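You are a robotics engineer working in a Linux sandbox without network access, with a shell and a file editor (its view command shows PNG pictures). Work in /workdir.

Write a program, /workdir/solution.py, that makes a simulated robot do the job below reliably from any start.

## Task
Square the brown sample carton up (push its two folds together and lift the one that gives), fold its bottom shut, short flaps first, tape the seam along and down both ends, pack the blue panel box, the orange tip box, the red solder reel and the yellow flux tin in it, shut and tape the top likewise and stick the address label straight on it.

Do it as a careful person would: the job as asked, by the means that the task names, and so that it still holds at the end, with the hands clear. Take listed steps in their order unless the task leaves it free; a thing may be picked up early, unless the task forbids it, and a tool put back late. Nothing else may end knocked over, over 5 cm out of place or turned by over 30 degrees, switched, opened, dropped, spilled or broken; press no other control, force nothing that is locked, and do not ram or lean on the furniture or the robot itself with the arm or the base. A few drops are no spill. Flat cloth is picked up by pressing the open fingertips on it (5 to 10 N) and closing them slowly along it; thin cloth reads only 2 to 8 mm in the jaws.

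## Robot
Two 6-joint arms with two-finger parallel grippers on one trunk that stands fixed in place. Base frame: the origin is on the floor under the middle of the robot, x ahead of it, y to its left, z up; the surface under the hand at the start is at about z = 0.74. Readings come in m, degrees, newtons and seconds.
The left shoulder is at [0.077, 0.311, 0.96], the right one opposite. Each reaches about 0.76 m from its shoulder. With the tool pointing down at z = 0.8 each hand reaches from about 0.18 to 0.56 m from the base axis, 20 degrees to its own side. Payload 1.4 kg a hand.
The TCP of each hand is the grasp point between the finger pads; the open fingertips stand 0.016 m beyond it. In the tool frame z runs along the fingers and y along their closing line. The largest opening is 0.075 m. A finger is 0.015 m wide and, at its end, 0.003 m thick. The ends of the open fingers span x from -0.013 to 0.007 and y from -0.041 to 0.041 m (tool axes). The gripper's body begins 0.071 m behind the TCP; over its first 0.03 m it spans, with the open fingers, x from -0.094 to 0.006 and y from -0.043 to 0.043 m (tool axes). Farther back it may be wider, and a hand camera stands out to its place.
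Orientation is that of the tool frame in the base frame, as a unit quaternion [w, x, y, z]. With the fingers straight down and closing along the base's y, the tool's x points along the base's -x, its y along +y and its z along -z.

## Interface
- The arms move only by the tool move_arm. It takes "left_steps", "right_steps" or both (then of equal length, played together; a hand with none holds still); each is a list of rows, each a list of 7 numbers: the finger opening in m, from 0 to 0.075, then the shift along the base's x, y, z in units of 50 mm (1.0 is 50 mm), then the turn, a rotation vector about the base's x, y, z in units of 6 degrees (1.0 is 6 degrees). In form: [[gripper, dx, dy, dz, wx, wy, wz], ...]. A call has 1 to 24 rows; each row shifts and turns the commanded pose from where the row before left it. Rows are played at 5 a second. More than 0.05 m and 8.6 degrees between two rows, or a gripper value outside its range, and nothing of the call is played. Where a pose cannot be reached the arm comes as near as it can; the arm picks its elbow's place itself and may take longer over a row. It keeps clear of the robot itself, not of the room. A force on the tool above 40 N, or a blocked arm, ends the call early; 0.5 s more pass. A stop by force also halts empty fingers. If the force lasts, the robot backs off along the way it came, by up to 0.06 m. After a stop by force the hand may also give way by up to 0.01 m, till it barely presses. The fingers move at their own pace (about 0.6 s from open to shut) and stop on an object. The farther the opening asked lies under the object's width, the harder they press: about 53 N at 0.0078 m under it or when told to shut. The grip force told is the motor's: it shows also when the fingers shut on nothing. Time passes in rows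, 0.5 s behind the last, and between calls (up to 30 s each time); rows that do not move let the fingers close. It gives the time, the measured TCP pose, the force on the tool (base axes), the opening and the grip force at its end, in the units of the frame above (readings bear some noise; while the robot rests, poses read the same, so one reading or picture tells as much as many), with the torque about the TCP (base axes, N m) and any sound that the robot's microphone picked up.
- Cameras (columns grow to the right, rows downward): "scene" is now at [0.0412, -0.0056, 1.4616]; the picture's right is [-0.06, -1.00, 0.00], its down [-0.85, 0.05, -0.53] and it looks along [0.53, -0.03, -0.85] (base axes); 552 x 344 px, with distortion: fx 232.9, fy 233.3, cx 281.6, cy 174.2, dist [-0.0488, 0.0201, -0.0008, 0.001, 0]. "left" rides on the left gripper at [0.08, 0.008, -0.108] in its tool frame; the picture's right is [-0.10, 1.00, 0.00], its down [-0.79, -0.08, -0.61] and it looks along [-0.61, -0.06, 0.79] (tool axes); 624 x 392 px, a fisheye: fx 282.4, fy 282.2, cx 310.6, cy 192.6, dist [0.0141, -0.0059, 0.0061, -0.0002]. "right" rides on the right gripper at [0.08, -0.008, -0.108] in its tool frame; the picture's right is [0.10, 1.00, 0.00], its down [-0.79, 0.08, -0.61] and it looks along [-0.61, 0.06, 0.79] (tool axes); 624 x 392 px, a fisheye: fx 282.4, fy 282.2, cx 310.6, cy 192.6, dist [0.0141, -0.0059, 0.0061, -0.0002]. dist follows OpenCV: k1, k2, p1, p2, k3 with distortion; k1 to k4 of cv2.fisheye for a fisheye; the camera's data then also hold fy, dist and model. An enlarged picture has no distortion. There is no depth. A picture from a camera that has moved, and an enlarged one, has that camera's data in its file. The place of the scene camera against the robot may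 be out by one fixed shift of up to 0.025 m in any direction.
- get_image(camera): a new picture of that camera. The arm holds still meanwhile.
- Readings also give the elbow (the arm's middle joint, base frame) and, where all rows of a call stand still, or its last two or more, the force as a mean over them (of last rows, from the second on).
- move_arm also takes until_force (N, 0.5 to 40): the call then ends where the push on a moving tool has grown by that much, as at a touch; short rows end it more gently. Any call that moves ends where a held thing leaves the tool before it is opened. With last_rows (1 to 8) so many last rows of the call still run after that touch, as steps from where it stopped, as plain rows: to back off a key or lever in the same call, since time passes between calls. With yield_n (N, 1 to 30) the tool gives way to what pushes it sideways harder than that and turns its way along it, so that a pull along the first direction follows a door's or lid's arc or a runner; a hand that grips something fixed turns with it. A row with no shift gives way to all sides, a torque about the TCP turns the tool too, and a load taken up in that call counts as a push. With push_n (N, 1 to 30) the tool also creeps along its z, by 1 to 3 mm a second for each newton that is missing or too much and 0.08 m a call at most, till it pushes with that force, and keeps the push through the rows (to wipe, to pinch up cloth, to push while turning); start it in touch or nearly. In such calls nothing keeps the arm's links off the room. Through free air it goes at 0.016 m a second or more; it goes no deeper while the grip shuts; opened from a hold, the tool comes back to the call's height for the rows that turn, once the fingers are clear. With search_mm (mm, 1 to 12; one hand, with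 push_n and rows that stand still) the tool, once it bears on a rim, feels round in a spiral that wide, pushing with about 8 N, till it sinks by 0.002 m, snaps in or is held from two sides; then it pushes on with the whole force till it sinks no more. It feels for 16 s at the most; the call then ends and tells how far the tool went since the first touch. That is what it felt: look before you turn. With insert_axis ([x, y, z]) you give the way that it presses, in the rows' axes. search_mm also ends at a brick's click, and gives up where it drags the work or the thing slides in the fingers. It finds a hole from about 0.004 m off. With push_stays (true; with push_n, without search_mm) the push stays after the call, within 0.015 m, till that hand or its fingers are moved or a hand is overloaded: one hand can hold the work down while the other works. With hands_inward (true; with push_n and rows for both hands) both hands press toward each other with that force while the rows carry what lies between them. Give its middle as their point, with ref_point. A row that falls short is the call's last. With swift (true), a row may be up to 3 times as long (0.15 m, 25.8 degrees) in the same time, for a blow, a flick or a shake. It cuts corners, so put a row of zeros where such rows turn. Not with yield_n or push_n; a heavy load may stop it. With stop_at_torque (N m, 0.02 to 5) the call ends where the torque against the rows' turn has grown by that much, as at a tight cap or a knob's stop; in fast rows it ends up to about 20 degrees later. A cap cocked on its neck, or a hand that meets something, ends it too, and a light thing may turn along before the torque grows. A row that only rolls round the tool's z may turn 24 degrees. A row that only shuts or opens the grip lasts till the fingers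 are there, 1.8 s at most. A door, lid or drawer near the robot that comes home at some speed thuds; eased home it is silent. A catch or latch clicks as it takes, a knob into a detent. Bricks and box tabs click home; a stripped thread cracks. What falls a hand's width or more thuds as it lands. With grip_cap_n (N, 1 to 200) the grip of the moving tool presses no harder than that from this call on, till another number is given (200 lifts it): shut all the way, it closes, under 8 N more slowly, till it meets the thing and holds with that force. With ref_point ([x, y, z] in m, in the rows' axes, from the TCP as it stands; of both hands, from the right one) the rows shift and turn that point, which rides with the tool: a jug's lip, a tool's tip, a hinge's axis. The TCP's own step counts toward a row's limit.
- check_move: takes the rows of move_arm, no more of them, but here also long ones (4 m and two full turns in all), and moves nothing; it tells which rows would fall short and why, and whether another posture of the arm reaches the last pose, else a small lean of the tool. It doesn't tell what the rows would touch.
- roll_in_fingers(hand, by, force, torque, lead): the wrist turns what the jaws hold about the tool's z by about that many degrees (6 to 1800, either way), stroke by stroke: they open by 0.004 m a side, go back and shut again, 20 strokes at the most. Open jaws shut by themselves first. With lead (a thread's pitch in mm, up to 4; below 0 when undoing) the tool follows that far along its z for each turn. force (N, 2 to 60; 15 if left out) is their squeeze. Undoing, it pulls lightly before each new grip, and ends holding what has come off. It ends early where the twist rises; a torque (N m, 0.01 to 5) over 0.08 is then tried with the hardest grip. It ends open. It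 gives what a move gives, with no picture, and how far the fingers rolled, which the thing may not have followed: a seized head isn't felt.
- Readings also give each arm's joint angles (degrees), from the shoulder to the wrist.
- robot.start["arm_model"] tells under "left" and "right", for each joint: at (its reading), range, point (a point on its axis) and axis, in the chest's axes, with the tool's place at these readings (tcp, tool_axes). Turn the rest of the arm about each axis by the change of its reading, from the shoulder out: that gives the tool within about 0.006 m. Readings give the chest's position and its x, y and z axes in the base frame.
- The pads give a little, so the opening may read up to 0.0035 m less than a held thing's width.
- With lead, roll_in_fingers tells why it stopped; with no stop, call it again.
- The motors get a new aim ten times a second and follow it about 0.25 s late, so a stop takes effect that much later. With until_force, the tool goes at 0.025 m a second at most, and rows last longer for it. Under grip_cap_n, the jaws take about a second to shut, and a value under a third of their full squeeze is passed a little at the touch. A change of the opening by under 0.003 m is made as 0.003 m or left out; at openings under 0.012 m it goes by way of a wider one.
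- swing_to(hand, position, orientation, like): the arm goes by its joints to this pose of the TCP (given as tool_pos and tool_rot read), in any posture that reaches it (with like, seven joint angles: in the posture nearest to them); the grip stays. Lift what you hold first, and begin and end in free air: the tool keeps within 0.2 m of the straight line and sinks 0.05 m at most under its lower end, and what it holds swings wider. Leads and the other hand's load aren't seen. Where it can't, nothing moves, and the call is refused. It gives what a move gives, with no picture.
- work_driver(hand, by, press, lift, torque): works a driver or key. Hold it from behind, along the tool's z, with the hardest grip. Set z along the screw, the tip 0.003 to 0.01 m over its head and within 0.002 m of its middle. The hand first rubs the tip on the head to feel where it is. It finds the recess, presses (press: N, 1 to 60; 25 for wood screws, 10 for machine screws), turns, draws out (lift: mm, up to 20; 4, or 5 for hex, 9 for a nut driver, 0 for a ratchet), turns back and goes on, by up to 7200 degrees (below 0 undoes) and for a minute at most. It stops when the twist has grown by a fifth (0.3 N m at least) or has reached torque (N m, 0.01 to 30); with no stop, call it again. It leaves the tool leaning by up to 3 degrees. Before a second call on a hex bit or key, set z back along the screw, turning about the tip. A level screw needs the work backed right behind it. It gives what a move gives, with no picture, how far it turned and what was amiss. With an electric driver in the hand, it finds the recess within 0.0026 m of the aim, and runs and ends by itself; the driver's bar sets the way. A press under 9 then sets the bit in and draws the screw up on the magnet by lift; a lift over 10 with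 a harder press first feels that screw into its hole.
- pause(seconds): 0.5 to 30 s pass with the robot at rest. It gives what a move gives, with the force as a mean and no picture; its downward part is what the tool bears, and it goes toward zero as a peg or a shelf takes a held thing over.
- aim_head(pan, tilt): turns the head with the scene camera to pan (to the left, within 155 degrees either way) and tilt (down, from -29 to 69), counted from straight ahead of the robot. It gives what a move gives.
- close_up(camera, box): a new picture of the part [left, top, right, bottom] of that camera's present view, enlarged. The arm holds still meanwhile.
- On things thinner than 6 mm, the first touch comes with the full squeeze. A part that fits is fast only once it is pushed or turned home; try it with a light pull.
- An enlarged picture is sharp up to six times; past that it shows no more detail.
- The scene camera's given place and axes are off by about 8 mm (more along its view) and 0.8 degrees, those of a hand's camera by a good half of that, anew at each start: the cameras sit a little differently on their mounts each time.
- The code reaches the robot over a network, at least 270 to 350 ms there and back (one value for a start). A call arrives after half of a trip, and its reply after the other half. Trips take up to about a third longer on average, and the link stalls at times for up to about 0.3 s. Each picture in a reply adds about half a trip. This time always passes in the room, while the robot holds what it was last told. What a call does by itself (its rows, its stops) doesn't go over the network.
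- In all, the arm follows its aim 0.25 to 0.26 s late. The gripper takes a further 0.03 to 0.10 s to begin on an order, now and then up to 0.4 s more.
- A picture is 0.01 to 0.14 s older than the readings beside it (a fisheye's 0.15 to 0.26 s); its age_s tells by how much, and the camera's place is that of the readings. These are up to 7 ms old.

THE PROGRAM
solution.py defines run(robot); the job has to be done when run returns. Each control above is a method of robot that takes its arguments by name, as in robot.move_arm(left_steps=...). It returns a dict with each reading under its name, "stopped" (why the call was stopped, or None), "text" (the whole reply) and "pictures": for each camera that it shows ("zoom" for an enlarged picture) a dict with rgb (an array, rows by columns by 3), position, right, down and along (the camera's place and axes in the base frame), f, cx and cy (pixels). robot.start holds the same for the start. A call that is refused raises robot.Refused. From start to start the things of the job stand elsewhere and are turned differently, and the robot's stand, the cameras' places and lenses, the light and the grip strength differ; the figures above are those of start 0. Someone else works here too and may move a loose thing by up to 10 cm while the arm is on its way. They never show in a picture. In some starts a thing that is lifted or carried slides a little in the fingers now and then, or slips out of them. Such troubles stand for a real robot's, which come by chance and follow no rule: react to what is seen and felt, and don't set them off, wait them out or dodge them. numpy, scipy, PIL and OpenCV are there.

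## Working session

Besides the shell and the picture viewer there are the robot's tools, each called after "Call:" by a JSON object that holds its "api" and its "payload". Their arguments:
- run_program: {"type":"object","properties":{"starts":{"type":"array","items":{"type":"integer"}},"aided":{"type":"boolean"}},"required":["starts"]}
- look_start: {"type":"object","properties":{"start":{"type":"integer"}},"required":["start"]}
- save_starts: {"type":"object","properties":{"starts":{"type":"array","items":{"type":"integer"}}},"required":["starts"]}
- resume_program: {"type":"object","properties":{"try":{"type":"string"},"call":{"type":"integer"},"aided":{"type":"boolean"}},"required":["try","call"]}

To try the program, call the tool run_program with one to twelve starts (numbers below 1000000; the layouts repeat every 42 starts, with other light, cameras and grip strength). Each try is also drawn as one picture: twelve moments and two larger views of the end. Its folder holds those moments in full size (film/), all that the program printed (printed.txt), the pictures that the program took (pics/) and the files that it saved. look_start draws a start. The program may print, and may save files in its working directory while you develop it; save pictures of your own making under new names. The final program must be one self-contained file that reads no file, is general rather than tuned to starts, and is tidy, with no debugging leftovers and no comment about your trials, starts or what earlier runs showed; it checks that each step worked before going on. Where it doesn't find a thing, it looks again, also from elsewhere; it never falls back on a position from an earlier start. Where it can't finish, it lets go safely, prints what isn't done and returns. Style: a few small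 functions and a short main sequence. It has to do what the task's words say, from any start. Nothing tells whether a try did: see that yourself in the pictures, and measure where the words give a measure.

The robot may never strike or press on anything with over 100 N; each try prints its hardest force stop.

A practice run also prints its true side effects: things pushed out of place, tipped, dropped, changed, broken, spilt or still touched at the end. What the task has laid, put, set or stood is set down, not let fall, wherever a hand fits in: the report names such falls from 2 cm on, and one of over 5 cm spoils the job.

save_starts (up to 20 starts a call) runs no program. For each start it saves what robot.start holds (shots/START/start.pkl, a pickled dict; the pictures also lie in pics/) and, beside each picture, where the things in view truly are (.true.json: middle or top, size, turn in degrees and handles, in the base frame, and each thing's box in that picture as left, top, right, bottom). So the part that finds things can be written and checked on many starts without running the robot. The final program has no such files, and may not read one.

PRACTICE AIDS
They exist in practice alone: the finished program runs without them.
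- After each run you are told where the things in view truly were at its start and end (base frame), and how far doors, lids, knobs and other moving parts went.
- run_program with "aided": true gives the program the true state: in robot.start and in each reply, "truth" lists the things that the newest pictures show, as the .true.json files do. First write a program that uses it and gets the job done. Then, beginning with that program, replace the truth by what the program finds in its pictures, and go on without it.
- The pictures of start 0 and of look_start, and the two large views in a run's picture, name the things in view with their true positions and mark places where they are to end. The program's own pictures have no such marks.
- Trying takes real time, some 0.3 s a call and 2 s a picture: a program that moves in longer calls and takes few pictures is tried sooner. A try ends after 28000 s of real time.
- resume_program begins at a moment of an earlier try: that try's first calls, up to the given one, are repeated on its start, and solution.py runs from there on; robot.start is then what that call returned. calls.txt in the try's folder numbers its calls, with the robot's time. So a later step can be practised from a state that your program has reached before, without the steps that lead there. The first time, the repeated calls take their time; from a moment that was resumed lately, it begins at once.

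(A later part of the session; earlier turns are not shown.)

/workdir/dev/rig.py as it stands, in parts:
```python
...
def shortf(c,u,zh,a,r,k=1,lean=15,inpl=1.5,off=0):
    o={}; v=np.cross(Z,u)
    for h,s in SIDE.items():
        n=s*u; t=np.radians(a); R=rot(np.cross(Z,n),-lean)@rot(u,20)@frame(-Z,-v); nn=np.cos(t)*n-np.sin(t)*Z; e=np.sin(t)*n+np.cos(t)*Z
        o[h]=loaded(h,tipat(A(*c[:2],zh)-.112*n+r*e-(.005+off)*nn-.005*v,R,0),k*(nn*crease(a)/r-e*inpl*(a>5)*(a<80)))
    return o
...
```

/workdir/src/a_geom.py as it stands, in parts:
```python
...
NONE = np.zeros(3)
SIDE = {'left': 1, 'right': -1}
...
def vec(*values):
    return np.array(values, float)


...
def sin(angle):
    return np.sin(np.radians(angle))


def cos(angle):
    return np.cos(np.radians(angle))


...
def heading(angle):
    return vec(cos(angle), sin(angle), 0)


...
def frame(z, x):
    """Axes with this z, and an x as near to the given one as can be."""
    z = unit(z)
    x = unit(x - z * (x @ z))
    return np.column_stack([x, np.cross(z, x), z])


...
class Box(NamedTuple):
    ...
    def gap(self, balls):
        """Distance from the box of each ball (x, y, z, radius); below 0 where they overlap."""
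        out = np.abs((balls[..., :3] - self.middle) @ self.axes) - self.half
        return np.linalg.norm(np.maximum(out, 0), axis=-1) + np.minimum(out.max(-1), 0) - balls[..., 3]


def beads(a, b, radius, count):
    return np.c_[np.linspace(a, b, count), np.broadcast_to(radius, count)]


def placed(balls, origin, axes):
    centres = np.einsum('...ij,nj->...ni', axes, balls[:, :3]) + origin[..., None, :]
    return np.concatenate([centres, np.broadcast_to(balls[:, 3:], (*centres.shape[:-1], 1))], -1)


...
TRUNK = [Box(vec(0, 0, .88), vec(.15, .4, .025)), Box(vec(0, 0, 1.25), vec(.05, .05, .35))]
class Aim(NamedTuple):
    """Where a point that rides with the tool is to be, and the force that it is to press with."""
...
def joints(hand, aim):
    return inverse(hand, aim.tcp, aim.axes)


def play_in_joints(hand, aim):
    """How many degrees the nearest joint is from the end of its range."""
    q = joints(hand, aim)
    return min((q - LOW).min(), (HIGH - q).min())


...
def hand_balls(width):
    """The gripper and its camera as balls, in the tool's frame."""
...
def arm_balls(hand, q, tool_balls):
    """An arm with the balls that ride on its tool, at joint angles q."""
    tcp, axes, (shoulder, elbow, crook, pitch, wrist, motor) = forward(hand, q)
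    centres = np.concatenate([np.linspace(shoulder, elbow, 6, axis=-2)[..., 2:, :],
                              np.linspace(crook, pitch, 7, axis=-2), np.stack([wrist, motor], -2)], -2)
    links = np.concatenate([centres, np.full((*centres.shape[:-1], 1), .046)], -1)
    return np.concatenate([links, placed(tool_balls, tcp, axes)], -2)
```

```bash
cd /workdir && python3 dev/lay.py; for r in 016 017 018; do echo "--- $r"; sed -n '/^def run/,$p' runs/${r}_*/solution.py; done | head -60; cat dev/e13.py
```

```text
--- 016
def run(robot):
    g=Rig(robot)
    u=-Y; v=X
    RL=lambda t: rot(v,-t)@frame(-Z,-v)
    RR=lambda t: rot(v,t)@frame(-Z,-v)
    L=A(.338,.105,.741); H=A(.338,-.112,.743)
    def to(th,F,tl,tr,sh,r=.146):
        t=np.radians(th); d=r*(np.cos(t)*u+np.sin(t)*Z)
        g.go(left=loaded('left',tipat(L+sh*u,RL(tl)),F*u),right=loaded('right',tipat(H+sh*u+d,RR(tr)),-F*u-.5*F*Z*(th>60)),step=.006); peek(g,'th%d'%th,A(.37,-.05,.8))
    to(60,2,35,40,.06)
    to(75,2,50,45,.06,.14)
    to(90,2,55,45,.06,.135)
    to(70,0,55,45,.06,.13)
    to(50,0,55,45,.06,.13)
    to(90,2,55,45,.06,.135)
    to(115,2,62,45,.06,.135)
    to(90,0,62,45,.06,.13)
    to(60,0,62,45,.06,.13)
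--- 017
def run(robot):
    g=Rig(robot)
    u=-Y; v=X
    RL=lambda t: rot(v,-t)@frame(-Z,-v)
    RR=lambda t: rot(v,t)@frame(-Z,-v)
    L=A(.338,.105,.741); H=A(.338,-.112,.743)
    def to(th,F,tl,tr,sh,r=.146,pk=True):
        t=np.radians(th); d=r*(np.cos(t)*u+np.sin(t)*Z)
        g.go(left=loaded('left',tipat(L+sh*u,RL(tl)),F*u),right=loaded('right',tipat(H+sh*u+d,RR(tr)),-F*u-.5*F*Z*(th>60)),step=.01)
        if pk: peek(g,'th%d'%th,A(.37,-.05,.8))
    to(90,0,55,45,.06,.135,False)
    to(70,0,50,45,.06,.14,False)
    to(45,0,45,45,.06,.15)
    to(25,0,45,40,.06,.16)
    to(25,0,45,30,.06,.19)
    g.call('pause',seconds=10); peek(g,'wait',A(.37,-.05,.8))
--- 018
def run(robot):
    g=Rig(robot)
    G=guntruth(g); k=ggrasp(20,0,-.085,-.002)
    a=comp(G,k)
    g.hand('right',[up(a,.12,.06),up(a,0)]); g.grip('right',0); g.st('grip')
    c=G[0]+G[1]@A(.037,.0075,0)
    def turned(d): R=rot(Z,d); return c+R@(G[0]-c),R@G[1]
    g.hand('right',[up(comp(turned(d),k),.004) for d in (15,30,45,55)],turn=4); g.st('turned')
    g.grip('right',.06); g.hand('right',up(g.cmd['right'],.12)); 
    peek(g,'t',A(.42,-.3,.78),.16); gt(g)
    G=guntruth(g); k=ggrasp(10,1,-.05,-.004); a=comp(G,k); log('ik',ik('right',*a[:2]))
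    q0=ik('right',*g.cmd['right'][:2]); q1=ik('right',*up(a,.12)[:2])
    g.hand('right',[(*fk('right',q0+(q1-q0)*t),.06) for t in np.linspace(0,1,9)[1:]])
    g.hand('right',up(a,0)); g.st('at'); g.shot('right'); g.grip('right',0); g.st('grip')
    g.hand('right',up(a,.15),step=.015); peek(g,'lift',A(.42,-.3,.92),.16); gt(g); g.shot('right')
    g.call('pause',seconds=2); g.st('pause')
    g.mem['k']=k
    b=comp(gunpose(A(.39,-.10,.86),rot(Z,110)@X,20),k); log('ik',ik('right',*b[:2]))
    q0=ik('right',*g.cmd['right'][:2]); q1=ik('right',*b[:2])
    g.hand('right',[(*fk('right',q0+(q1-q0)*t),0) for t in np.linspace(0,1,9)[1:]],turn=5)
    peek(g,'over',A(.39,-.1,.9),.2); gt(g); g.shot('right')
def run(robot):
    g=Rig(robot); P=A(.39,-.02,.88)
    peek(g,'start',P,.17); zh=.9125
    for h in ('left','right'):
        c,u,v=stand(g) if 'C left wall' in g.truth else (c,u,v)
        Lf=lambda a,r=.06,**k: long1(c,u,zh,h,a,r,**k)
        b='left' if h=='right' else 'right'
        top=Lf(0,k=0,off=.022,dz=.045); top[b]=up(top[b],.065*(b=='right')+.03*(b=='left'),0)
        g.go(**path2([top,Lf(0,k=0,off=.022),Lf(0,k=0)]),step=.015); peek(g,'l0',P,.17)
        for L in ([10,20,30],[45,60],[75,90,97]):
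            g.go(**path2([Lf(a,.06 if a<70 else .055) for a in L]),step=.008); peek(g,'l%d'%L[-1],P,.17)
        g.call('pause',seconds=20)
        L=[Lf(a,k=0,off=.015) for a in (80,55,30)]; top=Lf(0,k=0,off=.022,dz=.045); top[b]=up(top[b],.065*(b=='right')+.03*(b=='left'),0)
        g.go(**path2(L+[top]),step=.012); peek(g,'out',P,.17)
```

View /workdir/view/a.png

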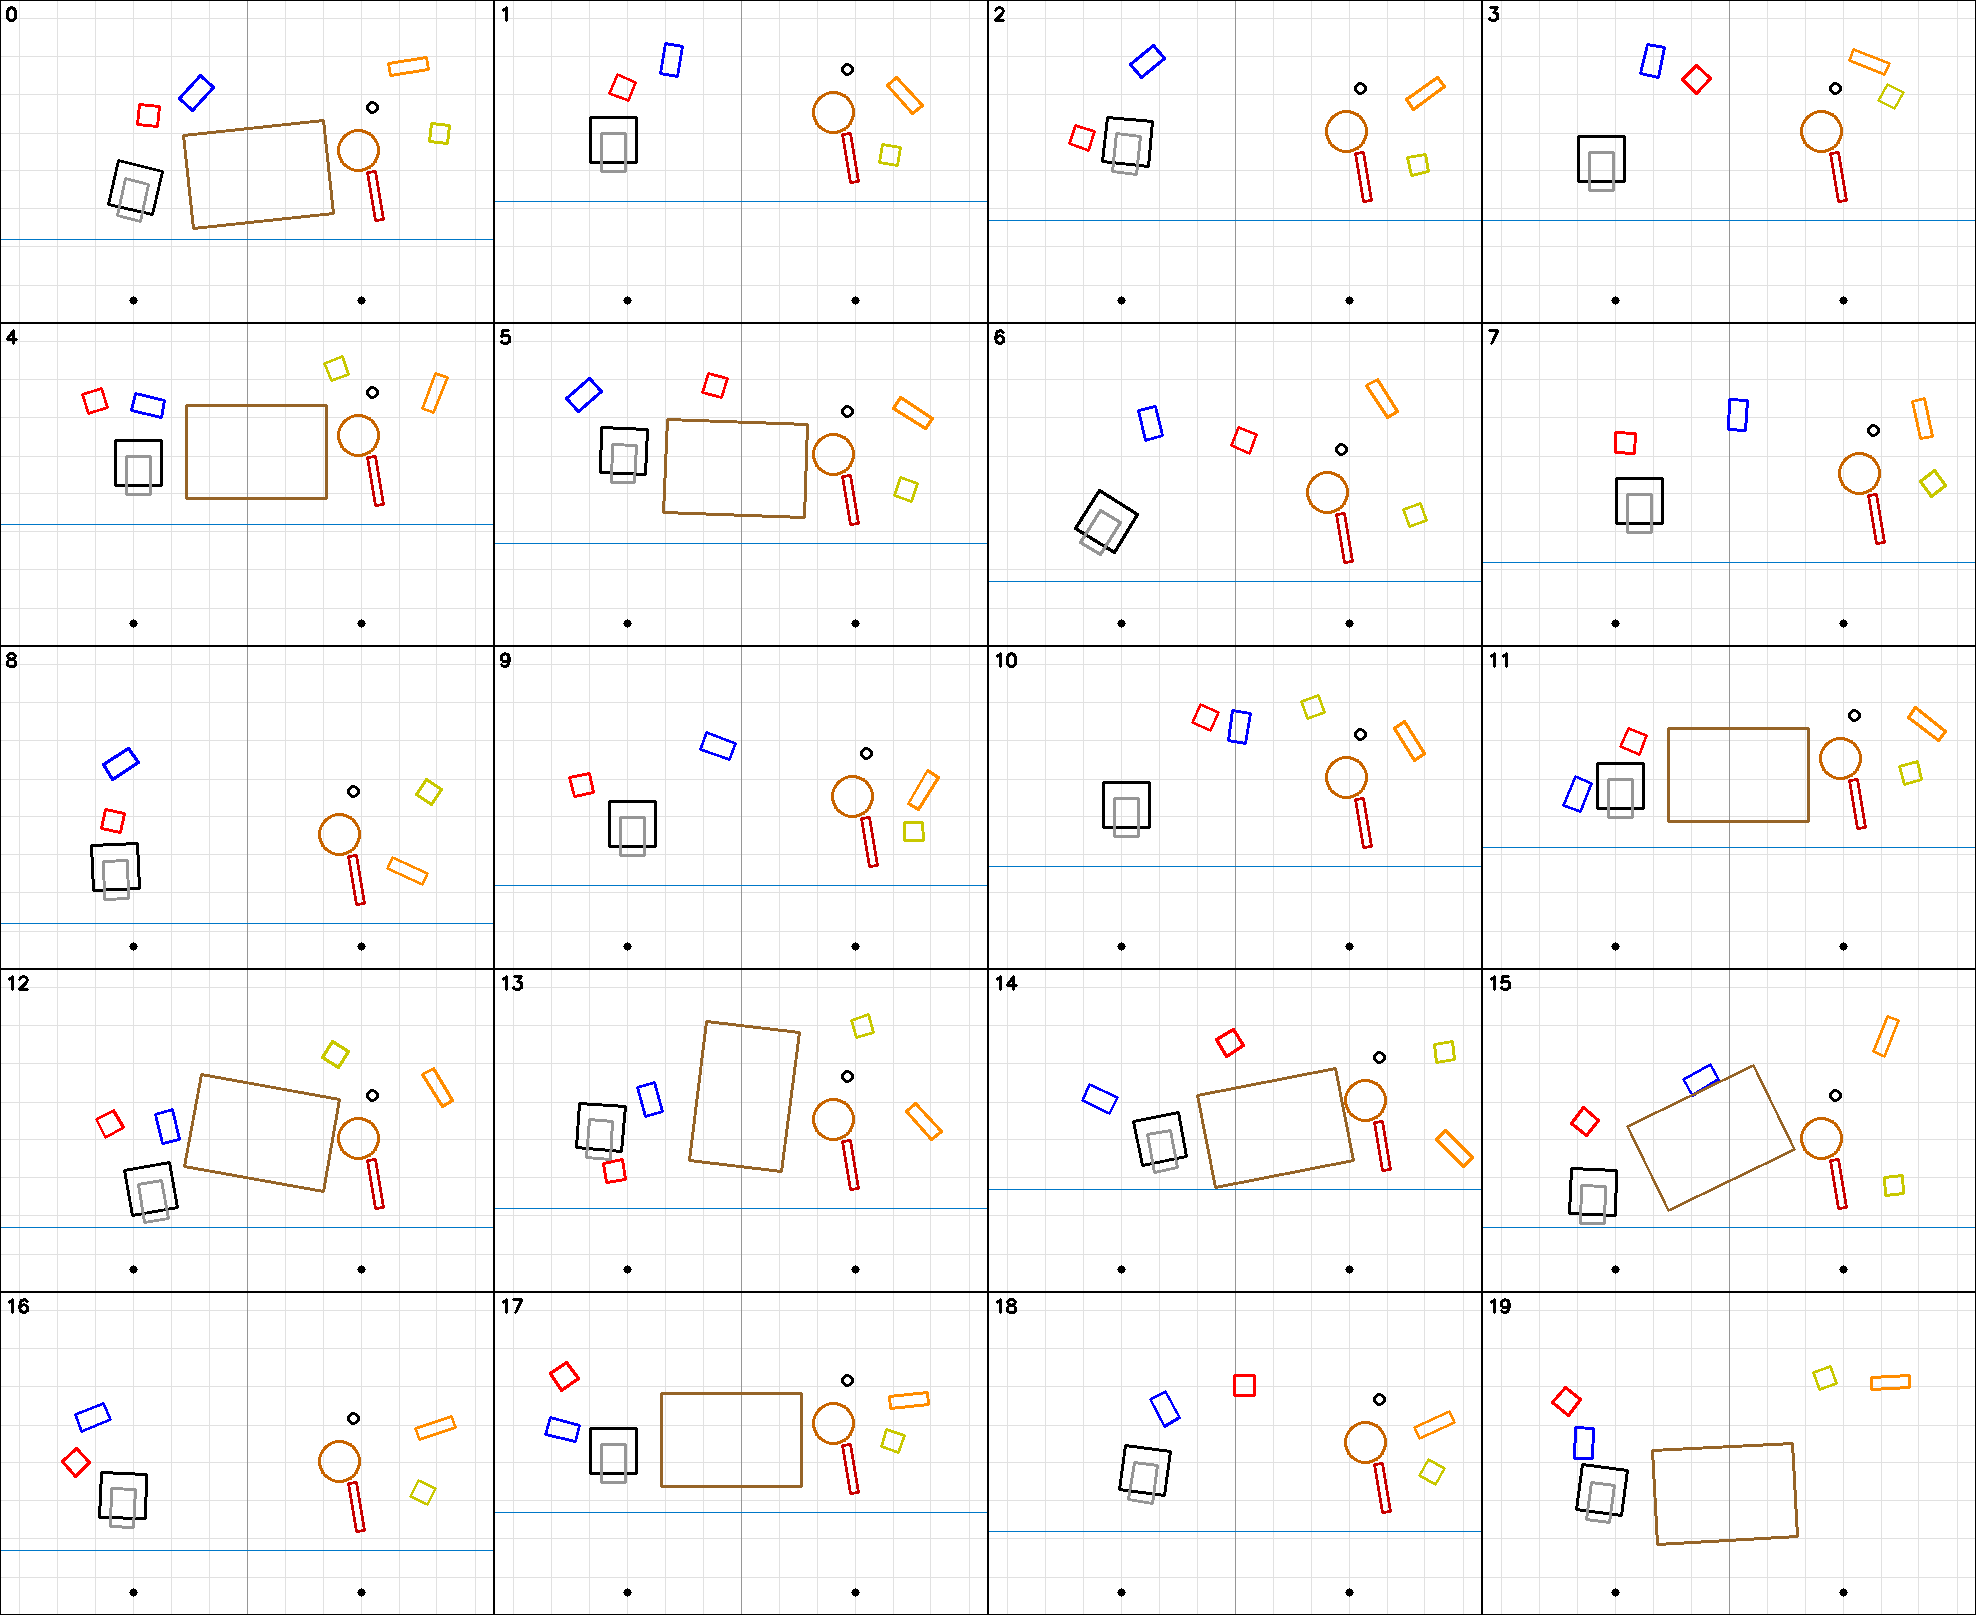

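```bash
cd /workdir && cat > dev/s4.py <<'E'
import glob,sys
for f in sorted(glob.glob('/workdir/src/*.py'))[:4]: exec(open(f).read())
ROL=vec(.141,-.05,0)
GUN=np.vstack([beads((-.14,-.017,0),(-.02,-.017,0),.02,6),vec(.09,-.03,0,.03)]+[vec(.037+.028*cos(a),.0075+.028*sin(a),0,.033) for a in range(0,360,60)])
def grasp(phi,flip,gx): return vec(gx,-.017,0),frame(vec(sin(phi),0,-cos(phi)),X if flip else -X)
def gp(P,m,b):
    x=-(cos(b)*Z+sin(b)*m); y=sin(b)*Z-cos(b)*m; R=np.column_stack([x,y,np.cross(x,y)]); return P-R@ROL,R
HB=hand_balls(.022)
def ok(h,c,psi,k,path):
    m=heading(psi); q=99; g=9
    for zt in (.9145,.845):
        for s,z,b in path:
            p,R=gp(vec(*c,zt)+s*m+z*Z,m,b); a=Aim(p+R@k[0],R@k[1],at=NONE); q=min(q,play_in_joints(h,a))
            if q<0: return q,0
            B=np.vstack([arm_balls(h,joints(h,a),HB)[4:],placed(GUN,p,R)]); g=min(g,min(t.gap(B).min() for t in TRUNK),(B[:,2]-B[:,3]).min()-.75)
    return q,g
half=[(-.15,-.05,0),(-.1225,.012,0),(.04,.012,0),(.04,.09,0)]
full=half[:3]+[(.10,.012,70),(.124,-.05,70)]
for name,path in (('half',half),('full',full)):
  for h in SIDE:
    for flip in (0,1):
      for phi in (-40,-20,0,20,40,55):
        k=grasp(phi,flip,-.06); res=[]
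        for cx in (.34,.42,.5):
            best=(-999,)
            for cy in (-.1,-.03,.04):
                for psi in range(0,360,10):
                    q,g=ok(h,(cx,cy),psi,k,path); best=max(best,(round(min(q*2,g*1000)),cy,psi,round(q),round(g*1000)))
            res.append(best if best[0]>0 else None)
        if any(res): print(name,h,flip,phi,res)
E
time python3 dev/s4.py
```

```text
half left 1 -20 [None, (1, -0.1, 70, 4, 1), (26, -0.1, 60, 13, 49)]
half left 1 0 [(25, 0.04, 90, 12, 26), (56, 0.04, 80, 30, 56), (66, 0.04, 80, 39, 66)]
half left 1 20 [(39, 0.04, 90, 24, 39), (66, 0.04, 80, 37, 66), (66, 0.04, 80, 33, 66)]
half left 1 40 [(32, 0.04, 60, 18, 32), (25, 0.04, 60, 12, 66), None]
half right 0 20 [(22, -0.1, 180, 11, 66), None, None]
half right 1 -20 [None, None, (14, 0.04, 150, 7, 66)]
half right 1 0 [(66, 0.04, 160, 35, 66), (66, 0.04, 150, 40, 66), (66, 0.04, 150, 39, 66)]
half right 1 20 [(66, 0.04, 170, 35, 66), (66, 0.04, 150, 47, 66), (66, 0.04, 130, 33, 66)]
half right 1 40 [(38, -0.03, 140, 19, 66), (35, -0.1, 120, 18, 66), None]
full left 1 -20 [None, None, (15, -0.1, 50, 8, 41)]
full left 1 0 [None, (39, 0.04, 50, 22, 39), (51, 0.04, 50, 31, 51)]
full left 1 20 [(22, 0.04, 80, 11, 28), (51, 0.04, 70, 26, 51), (51, 0.04, 80, 26, 51)]
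full left 1 40 [(22, 0.04, 70, 11, 39), (26, 0.04, 70, 13, 51), None]
full right 1 0 [None, (20, -0.1, 90, 10, 28), (47, -0.1, 100, 28, 47)]
full right 1 20 [None, None, (31, -0.1, 110, 19, 31)]
full right 1 40 [None, None, (15, -0.1, 120, 12, 15)]
real	0m4.781s
user	0m4.901s
sys	0m0.032s
```

```bash
cd /workdir && for e in 9 10 11; do echo "--- e$e"; cat dev/e$e.py; done; grep -l "shortf(" runs/*/solution.py | head -3; for r in $(grep -c "vee(" runs/*/solution.py | grep -v ':[01]$' | cut -d: -f1); do echo $r; done; for r in $(grep -c "shortf(" runs/*/solution.py | grep -v ':[01]$' | cut -d: -f1); do echo S $r; done
```

```text
--- e9
def run(robot):
    g=Rig(robot)
    u=-Y; v=X
    RL=lambda t: rot(v,-t)@frame(-Z,-v)
    RR=lambda t: rot(v,t)@frame(-Z,-v)
    c=A(.345,-.062,.74); w=.03; P=A(.37,-.02,.8)
    H=c+.11*u+.002*Z-.01*v; L=c-.113*u-.01*v
    def vee(th,F,off=0):
        t=np.radians(th); e=H+.152*(np.cos(t)*u+np.sin(t)*Z); b=np.cos(t/2)*u+np.sin(t/2)*Z
        return loaded('right',tipat(e-b*((w/2)/np.tan(t/2)-off),RR(min(55,90-th/2)),w),F)
    g.go(left=tipat(L+.001*Z,RL(38)),right=vee(57,0*Z,.05))
    g.go(right=vee(57,0*Z,.005),step=.008); peek(g,'in',P)
    g.go(left=loaded('left',tipat(L,RL(38)),1.5*u),right=[vee(t,-2*u-Z*max(0,t-65)/5) for t in (65,75,85,90)],step=.008); peek(g,'90',P)
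    g.go(right=vee(92,-2*u-8*Z),step=.008)
    g.go(left=[tipat(L-.02*u+.01*Z,RL(38)),tipat(L-.07*u+.12*Z,RL(38)),tipat(L-.2*u+.2*Z,RL(20))]); peek(g,'leftoff',P)
    g.go(right=[vee(t,-1.5*u-Z*f) for t,f in ((100,7),(110,6),(120,5))],step=.008); peek(g,'120',P)
    g.go(right=[vee(t,-1*u-Z*f) for t,f in ((130,4),(140,3),(148,3))],step=.008); peek(g,'148',P)
    g.go(right=[vee(t,-Z*f) for t,f in ((140,2),(130,2),(120,2),(110,1),(100,1),(90,0))],step=.008); peek(g,'back',P)
    g.go(right=vee(85,0*Z,.05),step=.008); peek(g,'off',P)
    g.call('pause',seconds=15); peek(g,'wait',P)
--- e10
def run(robot):
    g=Rig(robot)
    u=-Y; v=X; P=A(.37,-.05,.86)
    c=A(.342-.036,-.071,.8185)
    for h,p in both(c,u,.113,0).items(): log(h,ik(h,*p[:2]),p[1][:,2],p[1][:,0])
    g.go(**path2([both(c+.12*Z,u,.16,0),both(c,u,.14,0)]))
    g.go(**path2([both(c,u,.113,0),both(c,u,.113,4)]),step=.008); peek(g,'held',P,.2)
    for dx,z in ((0,.86),(.0,.895),(.02,.915),(.06,.925),(.10,.91),(.11,.90)):
        g.go(**both(A(c[0]+dx,-.03 if z>.9 else c[1],z),u,.113,4),step=.008); peek(g,'z%.3f'%z,P,.2)
    c=A(c[0]+.11,-.03,.9)
    g.go(**path2([both(c,u,.113,0),both(c,u,.15,0)]),step=.008); peek(g,'off',P,.2)
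--- e11
def run(robot):
    g=Rig(robot)
    c=A(.4145,-.038,.9085); u=unit(A(.009,-.224,0)); v=np.cross(Z,u); P=A(.41,-.04,.9)
    def fl(a,r=.05,lean=15):
        o={}
        for h,s in SIDE.items():
            n=s*u; t=np.radians(a); R=rot(np.cross(Z,n),-lean)@rot(u,20)@frame(-Z,-v)
            o[h]=tipat(c-.112*n+r*(np.sin(t)*n+np.cos(t)*Z)+.005*(-np.cos(t)*n+np.sin(t)*Z)-.005*v,R,0)
        return o
    for h,p in fl(0).items(): log(h,ik(h,*p[:2]),p[1][:,2])
    g.go(**path2([fl(-40,.06),fl(-15,.05)]))
    for top in (90,120,145):
        g.go(**path2([fl(a) for a in np.linspace(0 if top==90 else 30,top,8)]),step=.01); peek(g,'in%d'%top,P,.16)
        g.go(**path2([fl(a) for a in np.linspace(top,20,5)]),step=.015); peek(g,'out',P,.16)
    g.go(**fl(-10,.12)); g.call('pause',seconds=20); peek(g,'wait',P,.16)
runs/025_start0/solution.py
runs/026_start0/solution.py
runs/027_start0/solution.py
runs/020_start0/solution.py
runs/023_start0/solution.py
S runs/025_start0/solution.py
S runs/026_start0/solution.py
S runs/027_start0/solution.py
```

```bash
cd /workdir && for r in 023 027; do echo "--- $r"; sed -n '/^def run/,$p' runs/${r}_*/solution.py; grep -v '^  !' runs/${r}_*/log.txt | cut -c1-200 | head -40; done; cat runs/044_start2/printed.txt | head; cat dev/fake.py
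```

```text
--- 023
def run(robot):
    g=Rig(robot)
    u=-Y; v=X; P=A(.37,-.05,.86)
    c=A(.345,-.062,.74); H=c+.11*u+.002*Z-.01*v
    g.call('pause',seconds=25)
    through(g,right=[vee(H-.02*u,u,t,-Z*f) for t,f in ((135,2),(120,2),(110,1),(100,1),(92,0))]+[vee(H-.02*u,u,92,0*Z,.05)],step=.008); peek(g,'off',P)
    c,u,v=stand(g); c=c-.036*v+.0785*Z
    g.go(**path2([both(c+.12*Z,u,.16,0),both(c,u,.14,0)]))
    u2=rot(Z,-45)@X; e=A(.41,-.03,.9)
    L=[both(c,u,.113,0),both(c,u,.113,4),both(A(c[0],c[1],.90),u,.113,4),both(A(c[0]+.02,c[1],.925),u,.113,4),both(A(c[0]+.05,c[1],.94),u,.113,4)]
    L+=[both(A(c[0]+.05,c[1],.94)*(1-t)+t*(e+.03*Z),unit(u*(1-t)+t*u2),.113,4) for t in (.33,.66,1)]+[both(e,u2,.113,4)]
    g.go(**path2(L),step=.008,turn=3); peek(g,'set',P,.2)
    g.go(**path2([both(e,u2,.113,0),both(e,u2,.15,0),both(e+.13*Z,u2,.17,0)]),step=.008); peek(g,'off',P,.2)
    c,u,v=stand(g); log(c,u); g.mem['c']=c,u
    R=rot(u,15)@frame(-Z,-v)
    g.go(left=[tipat(c-.112*u+.27*Z,R,.04),tipat(c-.112*u+.20*Z,R,.04)]); g.grip('left',0)
    g.go(left=loaded('left',tipat(c-.112*u+.20*Z,R,0),-8*Z+2*u)); peek(g,'pinched',P,.2)
    def fl(a,M,r=.06,lean=15):
        n=-u; t=np.radians(a); R=rot(np.cross(Z,n),-lean)@rot(u,20)@frame(-Z,-v); nn=np.cos(t)*n-np.sin(t)*Z
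        return loaded('right',tipat(c+.1685*Z-.112*n+r*(np.sin(t)*n+np.cos(t)*Z)-.005*nn-.005*v,R,0),nn*M/r)
    g.go(right=[fl(-25,0),fl(-5,0)])
    for a,M in ((10,.1),(25,.15),(45,.15),(70,.15),(90,.15),(115,.15),(140,.15),(150,.2),(110,.05),(90,0),(50,0)):
        g.go(right=fl(a,M,.06 if a<100 else .05),step=.008); peek(g,'a%d'%a,P,.2); log('   tip',(tipof(g,'right')-A(*g.truth['C right bottom flap']['pivot']))@np.array([u,v,Z]).T,'F',g.force('right')@np.array([u,v,Z]).T)
#94 t=181.1 off L [0.3312 0.2548 0.9556] e [-1 -2  1] F [-1  0  0] w 0.0 R [ 0.3297 -0.1854  0.9246] e [-2 -3 -6] F [-2  2 -1] w 0.03
    C [0.342, -0.051, 0.742] -91.0 0 [0.22, 0.096, 0.004] bbf=0 btf=0 bw=87 fbf=0 lw=92 rbf=0 rtf=0 rw=92
--- 027
def run(robot):
    g=Rig(robot); P=A(.39,-.02,.88)
    c=A(.388,-.023,.74); u=-Y; zh=.9085
    S=lambda a,r=.058,**k: shortf(c,u,zh,a,r,**k)
    peek(g,'start',P,.17)
    c,u,v=stand(g); zh=.9125
    Lf=lambda a,r=.06,**k: longf(c,u,zh,a,r,**k)
    for a in (0,90):
        for h,p in Lf(a).items(): log(h,ik(h,*p[:2]))
    g.go(**path2([Lf(0,.105,k=0,off=.025),Lf(0,k=0,off=.025),Lf(0,k=0)]),step=.015); peek(g,'l0',P,.17)
    for L in ([10,20,30],[45,60],[75,90,95]):
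        g.go(**path2([Lf(a,.06 if a<70 else .052) for a in L]),step=.008); peek(g,'l%d'%L[-1],P,.17)
    g.call('pause',seconds=20)
    g.go(**path2([Lf(a,k=0) for a in (80,60,40,20)]+[Lf(0,.11,k=0,off=.0)]),step=.012); peek(g,'out',P,.17)
#116 t=247.9 start L [0.3735 0.0738 1.0515] e [-1 -1  1] F [-1  0 -1] w 0.0 R [ 0.3719 -0.1243  1.0468] e [-3 -3 -4] F [-1  0 -1] w 0.0
    C [0.311, -0.023, 0.864] -90.0 90 [0.22, 0.096, 0.004] bbf=0 bw=89 fbf=0 lbf=90 ltf=0 lw=90 rbf=88 rtf=0 rw=90
left [ 36.8353  28.3388  74.8608  43.4193  74.6253 -55.2889]
right [ 50.9863  -9.0086 119.7139  27.7045  88.9677 -45.0799]
left [ 40.2298  23.6835  93.9738  37.5111  73.4762 -48.7051]
right [ 49.0825   0.0802 139.024   -5.0283  95.4941 -56.6349]
#118 t=253.5 l0 L [ 0.4787 -0.0118  0.9837] e [2 1 0] F [ 4 -2  1] w 0.0 R [ 0.2993 -0.039   0.9785] e [-3 -5 -5] F [ 0 -1  0] w 0.0
    C [0.31, -0.023, 0.864] -90.0 90 [0.22, 0.096, 0.004] bbf=0 btf=0 bw=90 fbf=0 ftf=0 lbf=89 lw=89 rbf=88 rw=89
#120 t=257.5 l30 L [ 0.438  -0.0093  0.9709] e [44 -9 27] F [4 3 1] w 0.0 R [ 0.3207 -0.0407  0.9686] e [-18   8   4] F [-8 -2  5] w 0.0
    C [0.315, -0.025, 0.864] -84.0 90 [0.22, 0.096, 0.004] bbf=30 btf=1 bw=92 fbf=14 ftf=-1 lbf=89 lw=87 rbf=88 rw=87
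#122 t=260.1 l60 L [ 0.4423 -0.006   0.966 ] e [55 -9 39] F [ 8 -1  5] w 0.0 R [ 0.3232 -0.0447  0.9306] e [-17   7   5] F [-10  -2  10] w 0.0
    C [0.326, -0.025, 0.864] -83.0 90 [0.22, 0.096, 0.004] bbf=38 btf=5 bw=92 fbf=1 ftf=-6 lbf=89 lw=87 rbf=88 rw=87
#124 t=262.9 l95 L [ 0.4462 -0.0074  0.9441] e [46 -8 42] F [3 1 4] w 0.0 R [ 0.347  -0.0331  0.9248] e [10 17 37] F [-10  -4  12] w 0.0
    C [0.357, -0.013, 0.861] -83.0 90 [0.22, 0.096, 0.004] bbf=75 btf=19 bw=92 fbf=1 ftf=-17 lbf=89 lw=87 rbf=89 rw=87
#127 t=288.6 out L [ 0.4747 -0.0127  1.0344] e [-2  0  1] F [-6  4 -4] w 0.0 R [ 0.3015 -0.0377  1.0297] e [ 0 -4 -4] F [-1 -1 -2] w 0.0
    C [0.365, -0.018, 0.864] -81.0 90 [0.22, 0.096, 0.004] bbf=52 btf=8 bw=92 fbf=-1 ftf=-6 lbf=89 lw=87 rbf=88 rw=87
"""kinematic dry run: python3 dev/fake.py START"""
import pickle,sys,numpy as np,cv2,os,time
S={}; exec(open('/workdir/solution.py').read(),S); os.makedirs('/tmp/fake',exist_ok=True)
class Fake:
    class Refused(Exception): pass
    def __init__(s,n):
        s.start=pickle.load(open(f'/workdir/shots/{n}/start.pkl','rb')); s.r=dict(s.start); s.n=0
        s.P={h:(np.array(s.r[h+'_tool_pos']),S['from_quaternion'](s.r[h+'_tool_rot'])) for h in('left','right')}
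    def rep(s):
        for h,(p,R) in s.P.items(): s.r[h+'_tool_pos']=list(p); s.r[h+'_tool_rot']=S['to_quaternion'](R)
        s.n+=1; return {**s.r,'text':'t: 0','stopped':None,'pictures':{},'truth':[]}
    def move_arm(s,**k):
        for h in s.P:
            rows=k.get(h+'_steps',[]); assert len(rows)<=24
            for r in rows:
                assert np.linalg.norm(r[1:4])<=1 and np.linalg.norm(r[4:])*6<=8.6 and 0<=r[0]<=.075,r
                p,R=s.P[h]; s.P[h]=(p+np.array(r[1:4])*.05,cv2.Rodrigues(np.radians(r[4:])*6)[0]@R); s.r[h+'_gripper_width']=r[0]; s.r['t']+=.1
        return s.rep()
    def pause(s,**k): return s.rep()
    aim_head=swing_to=pause
    def get_image(s,camera): return {'text':'','pictures':{camera:s.start['pictures'][camera]}}
    def close_up(s,camera,box): return {'text':'','pictures':{'zoom':s.start['pictures'][camera]}}
if __name__=='__main__':
    os.chdir('/tmp/fake')
    for n in sys.argv[1:]:
        open('log.txt','w'); f=Fake(n); t=time.time(); S['run'](f); print(n,'calls',f.n,'%.1fs'%(time.time()-t))
```

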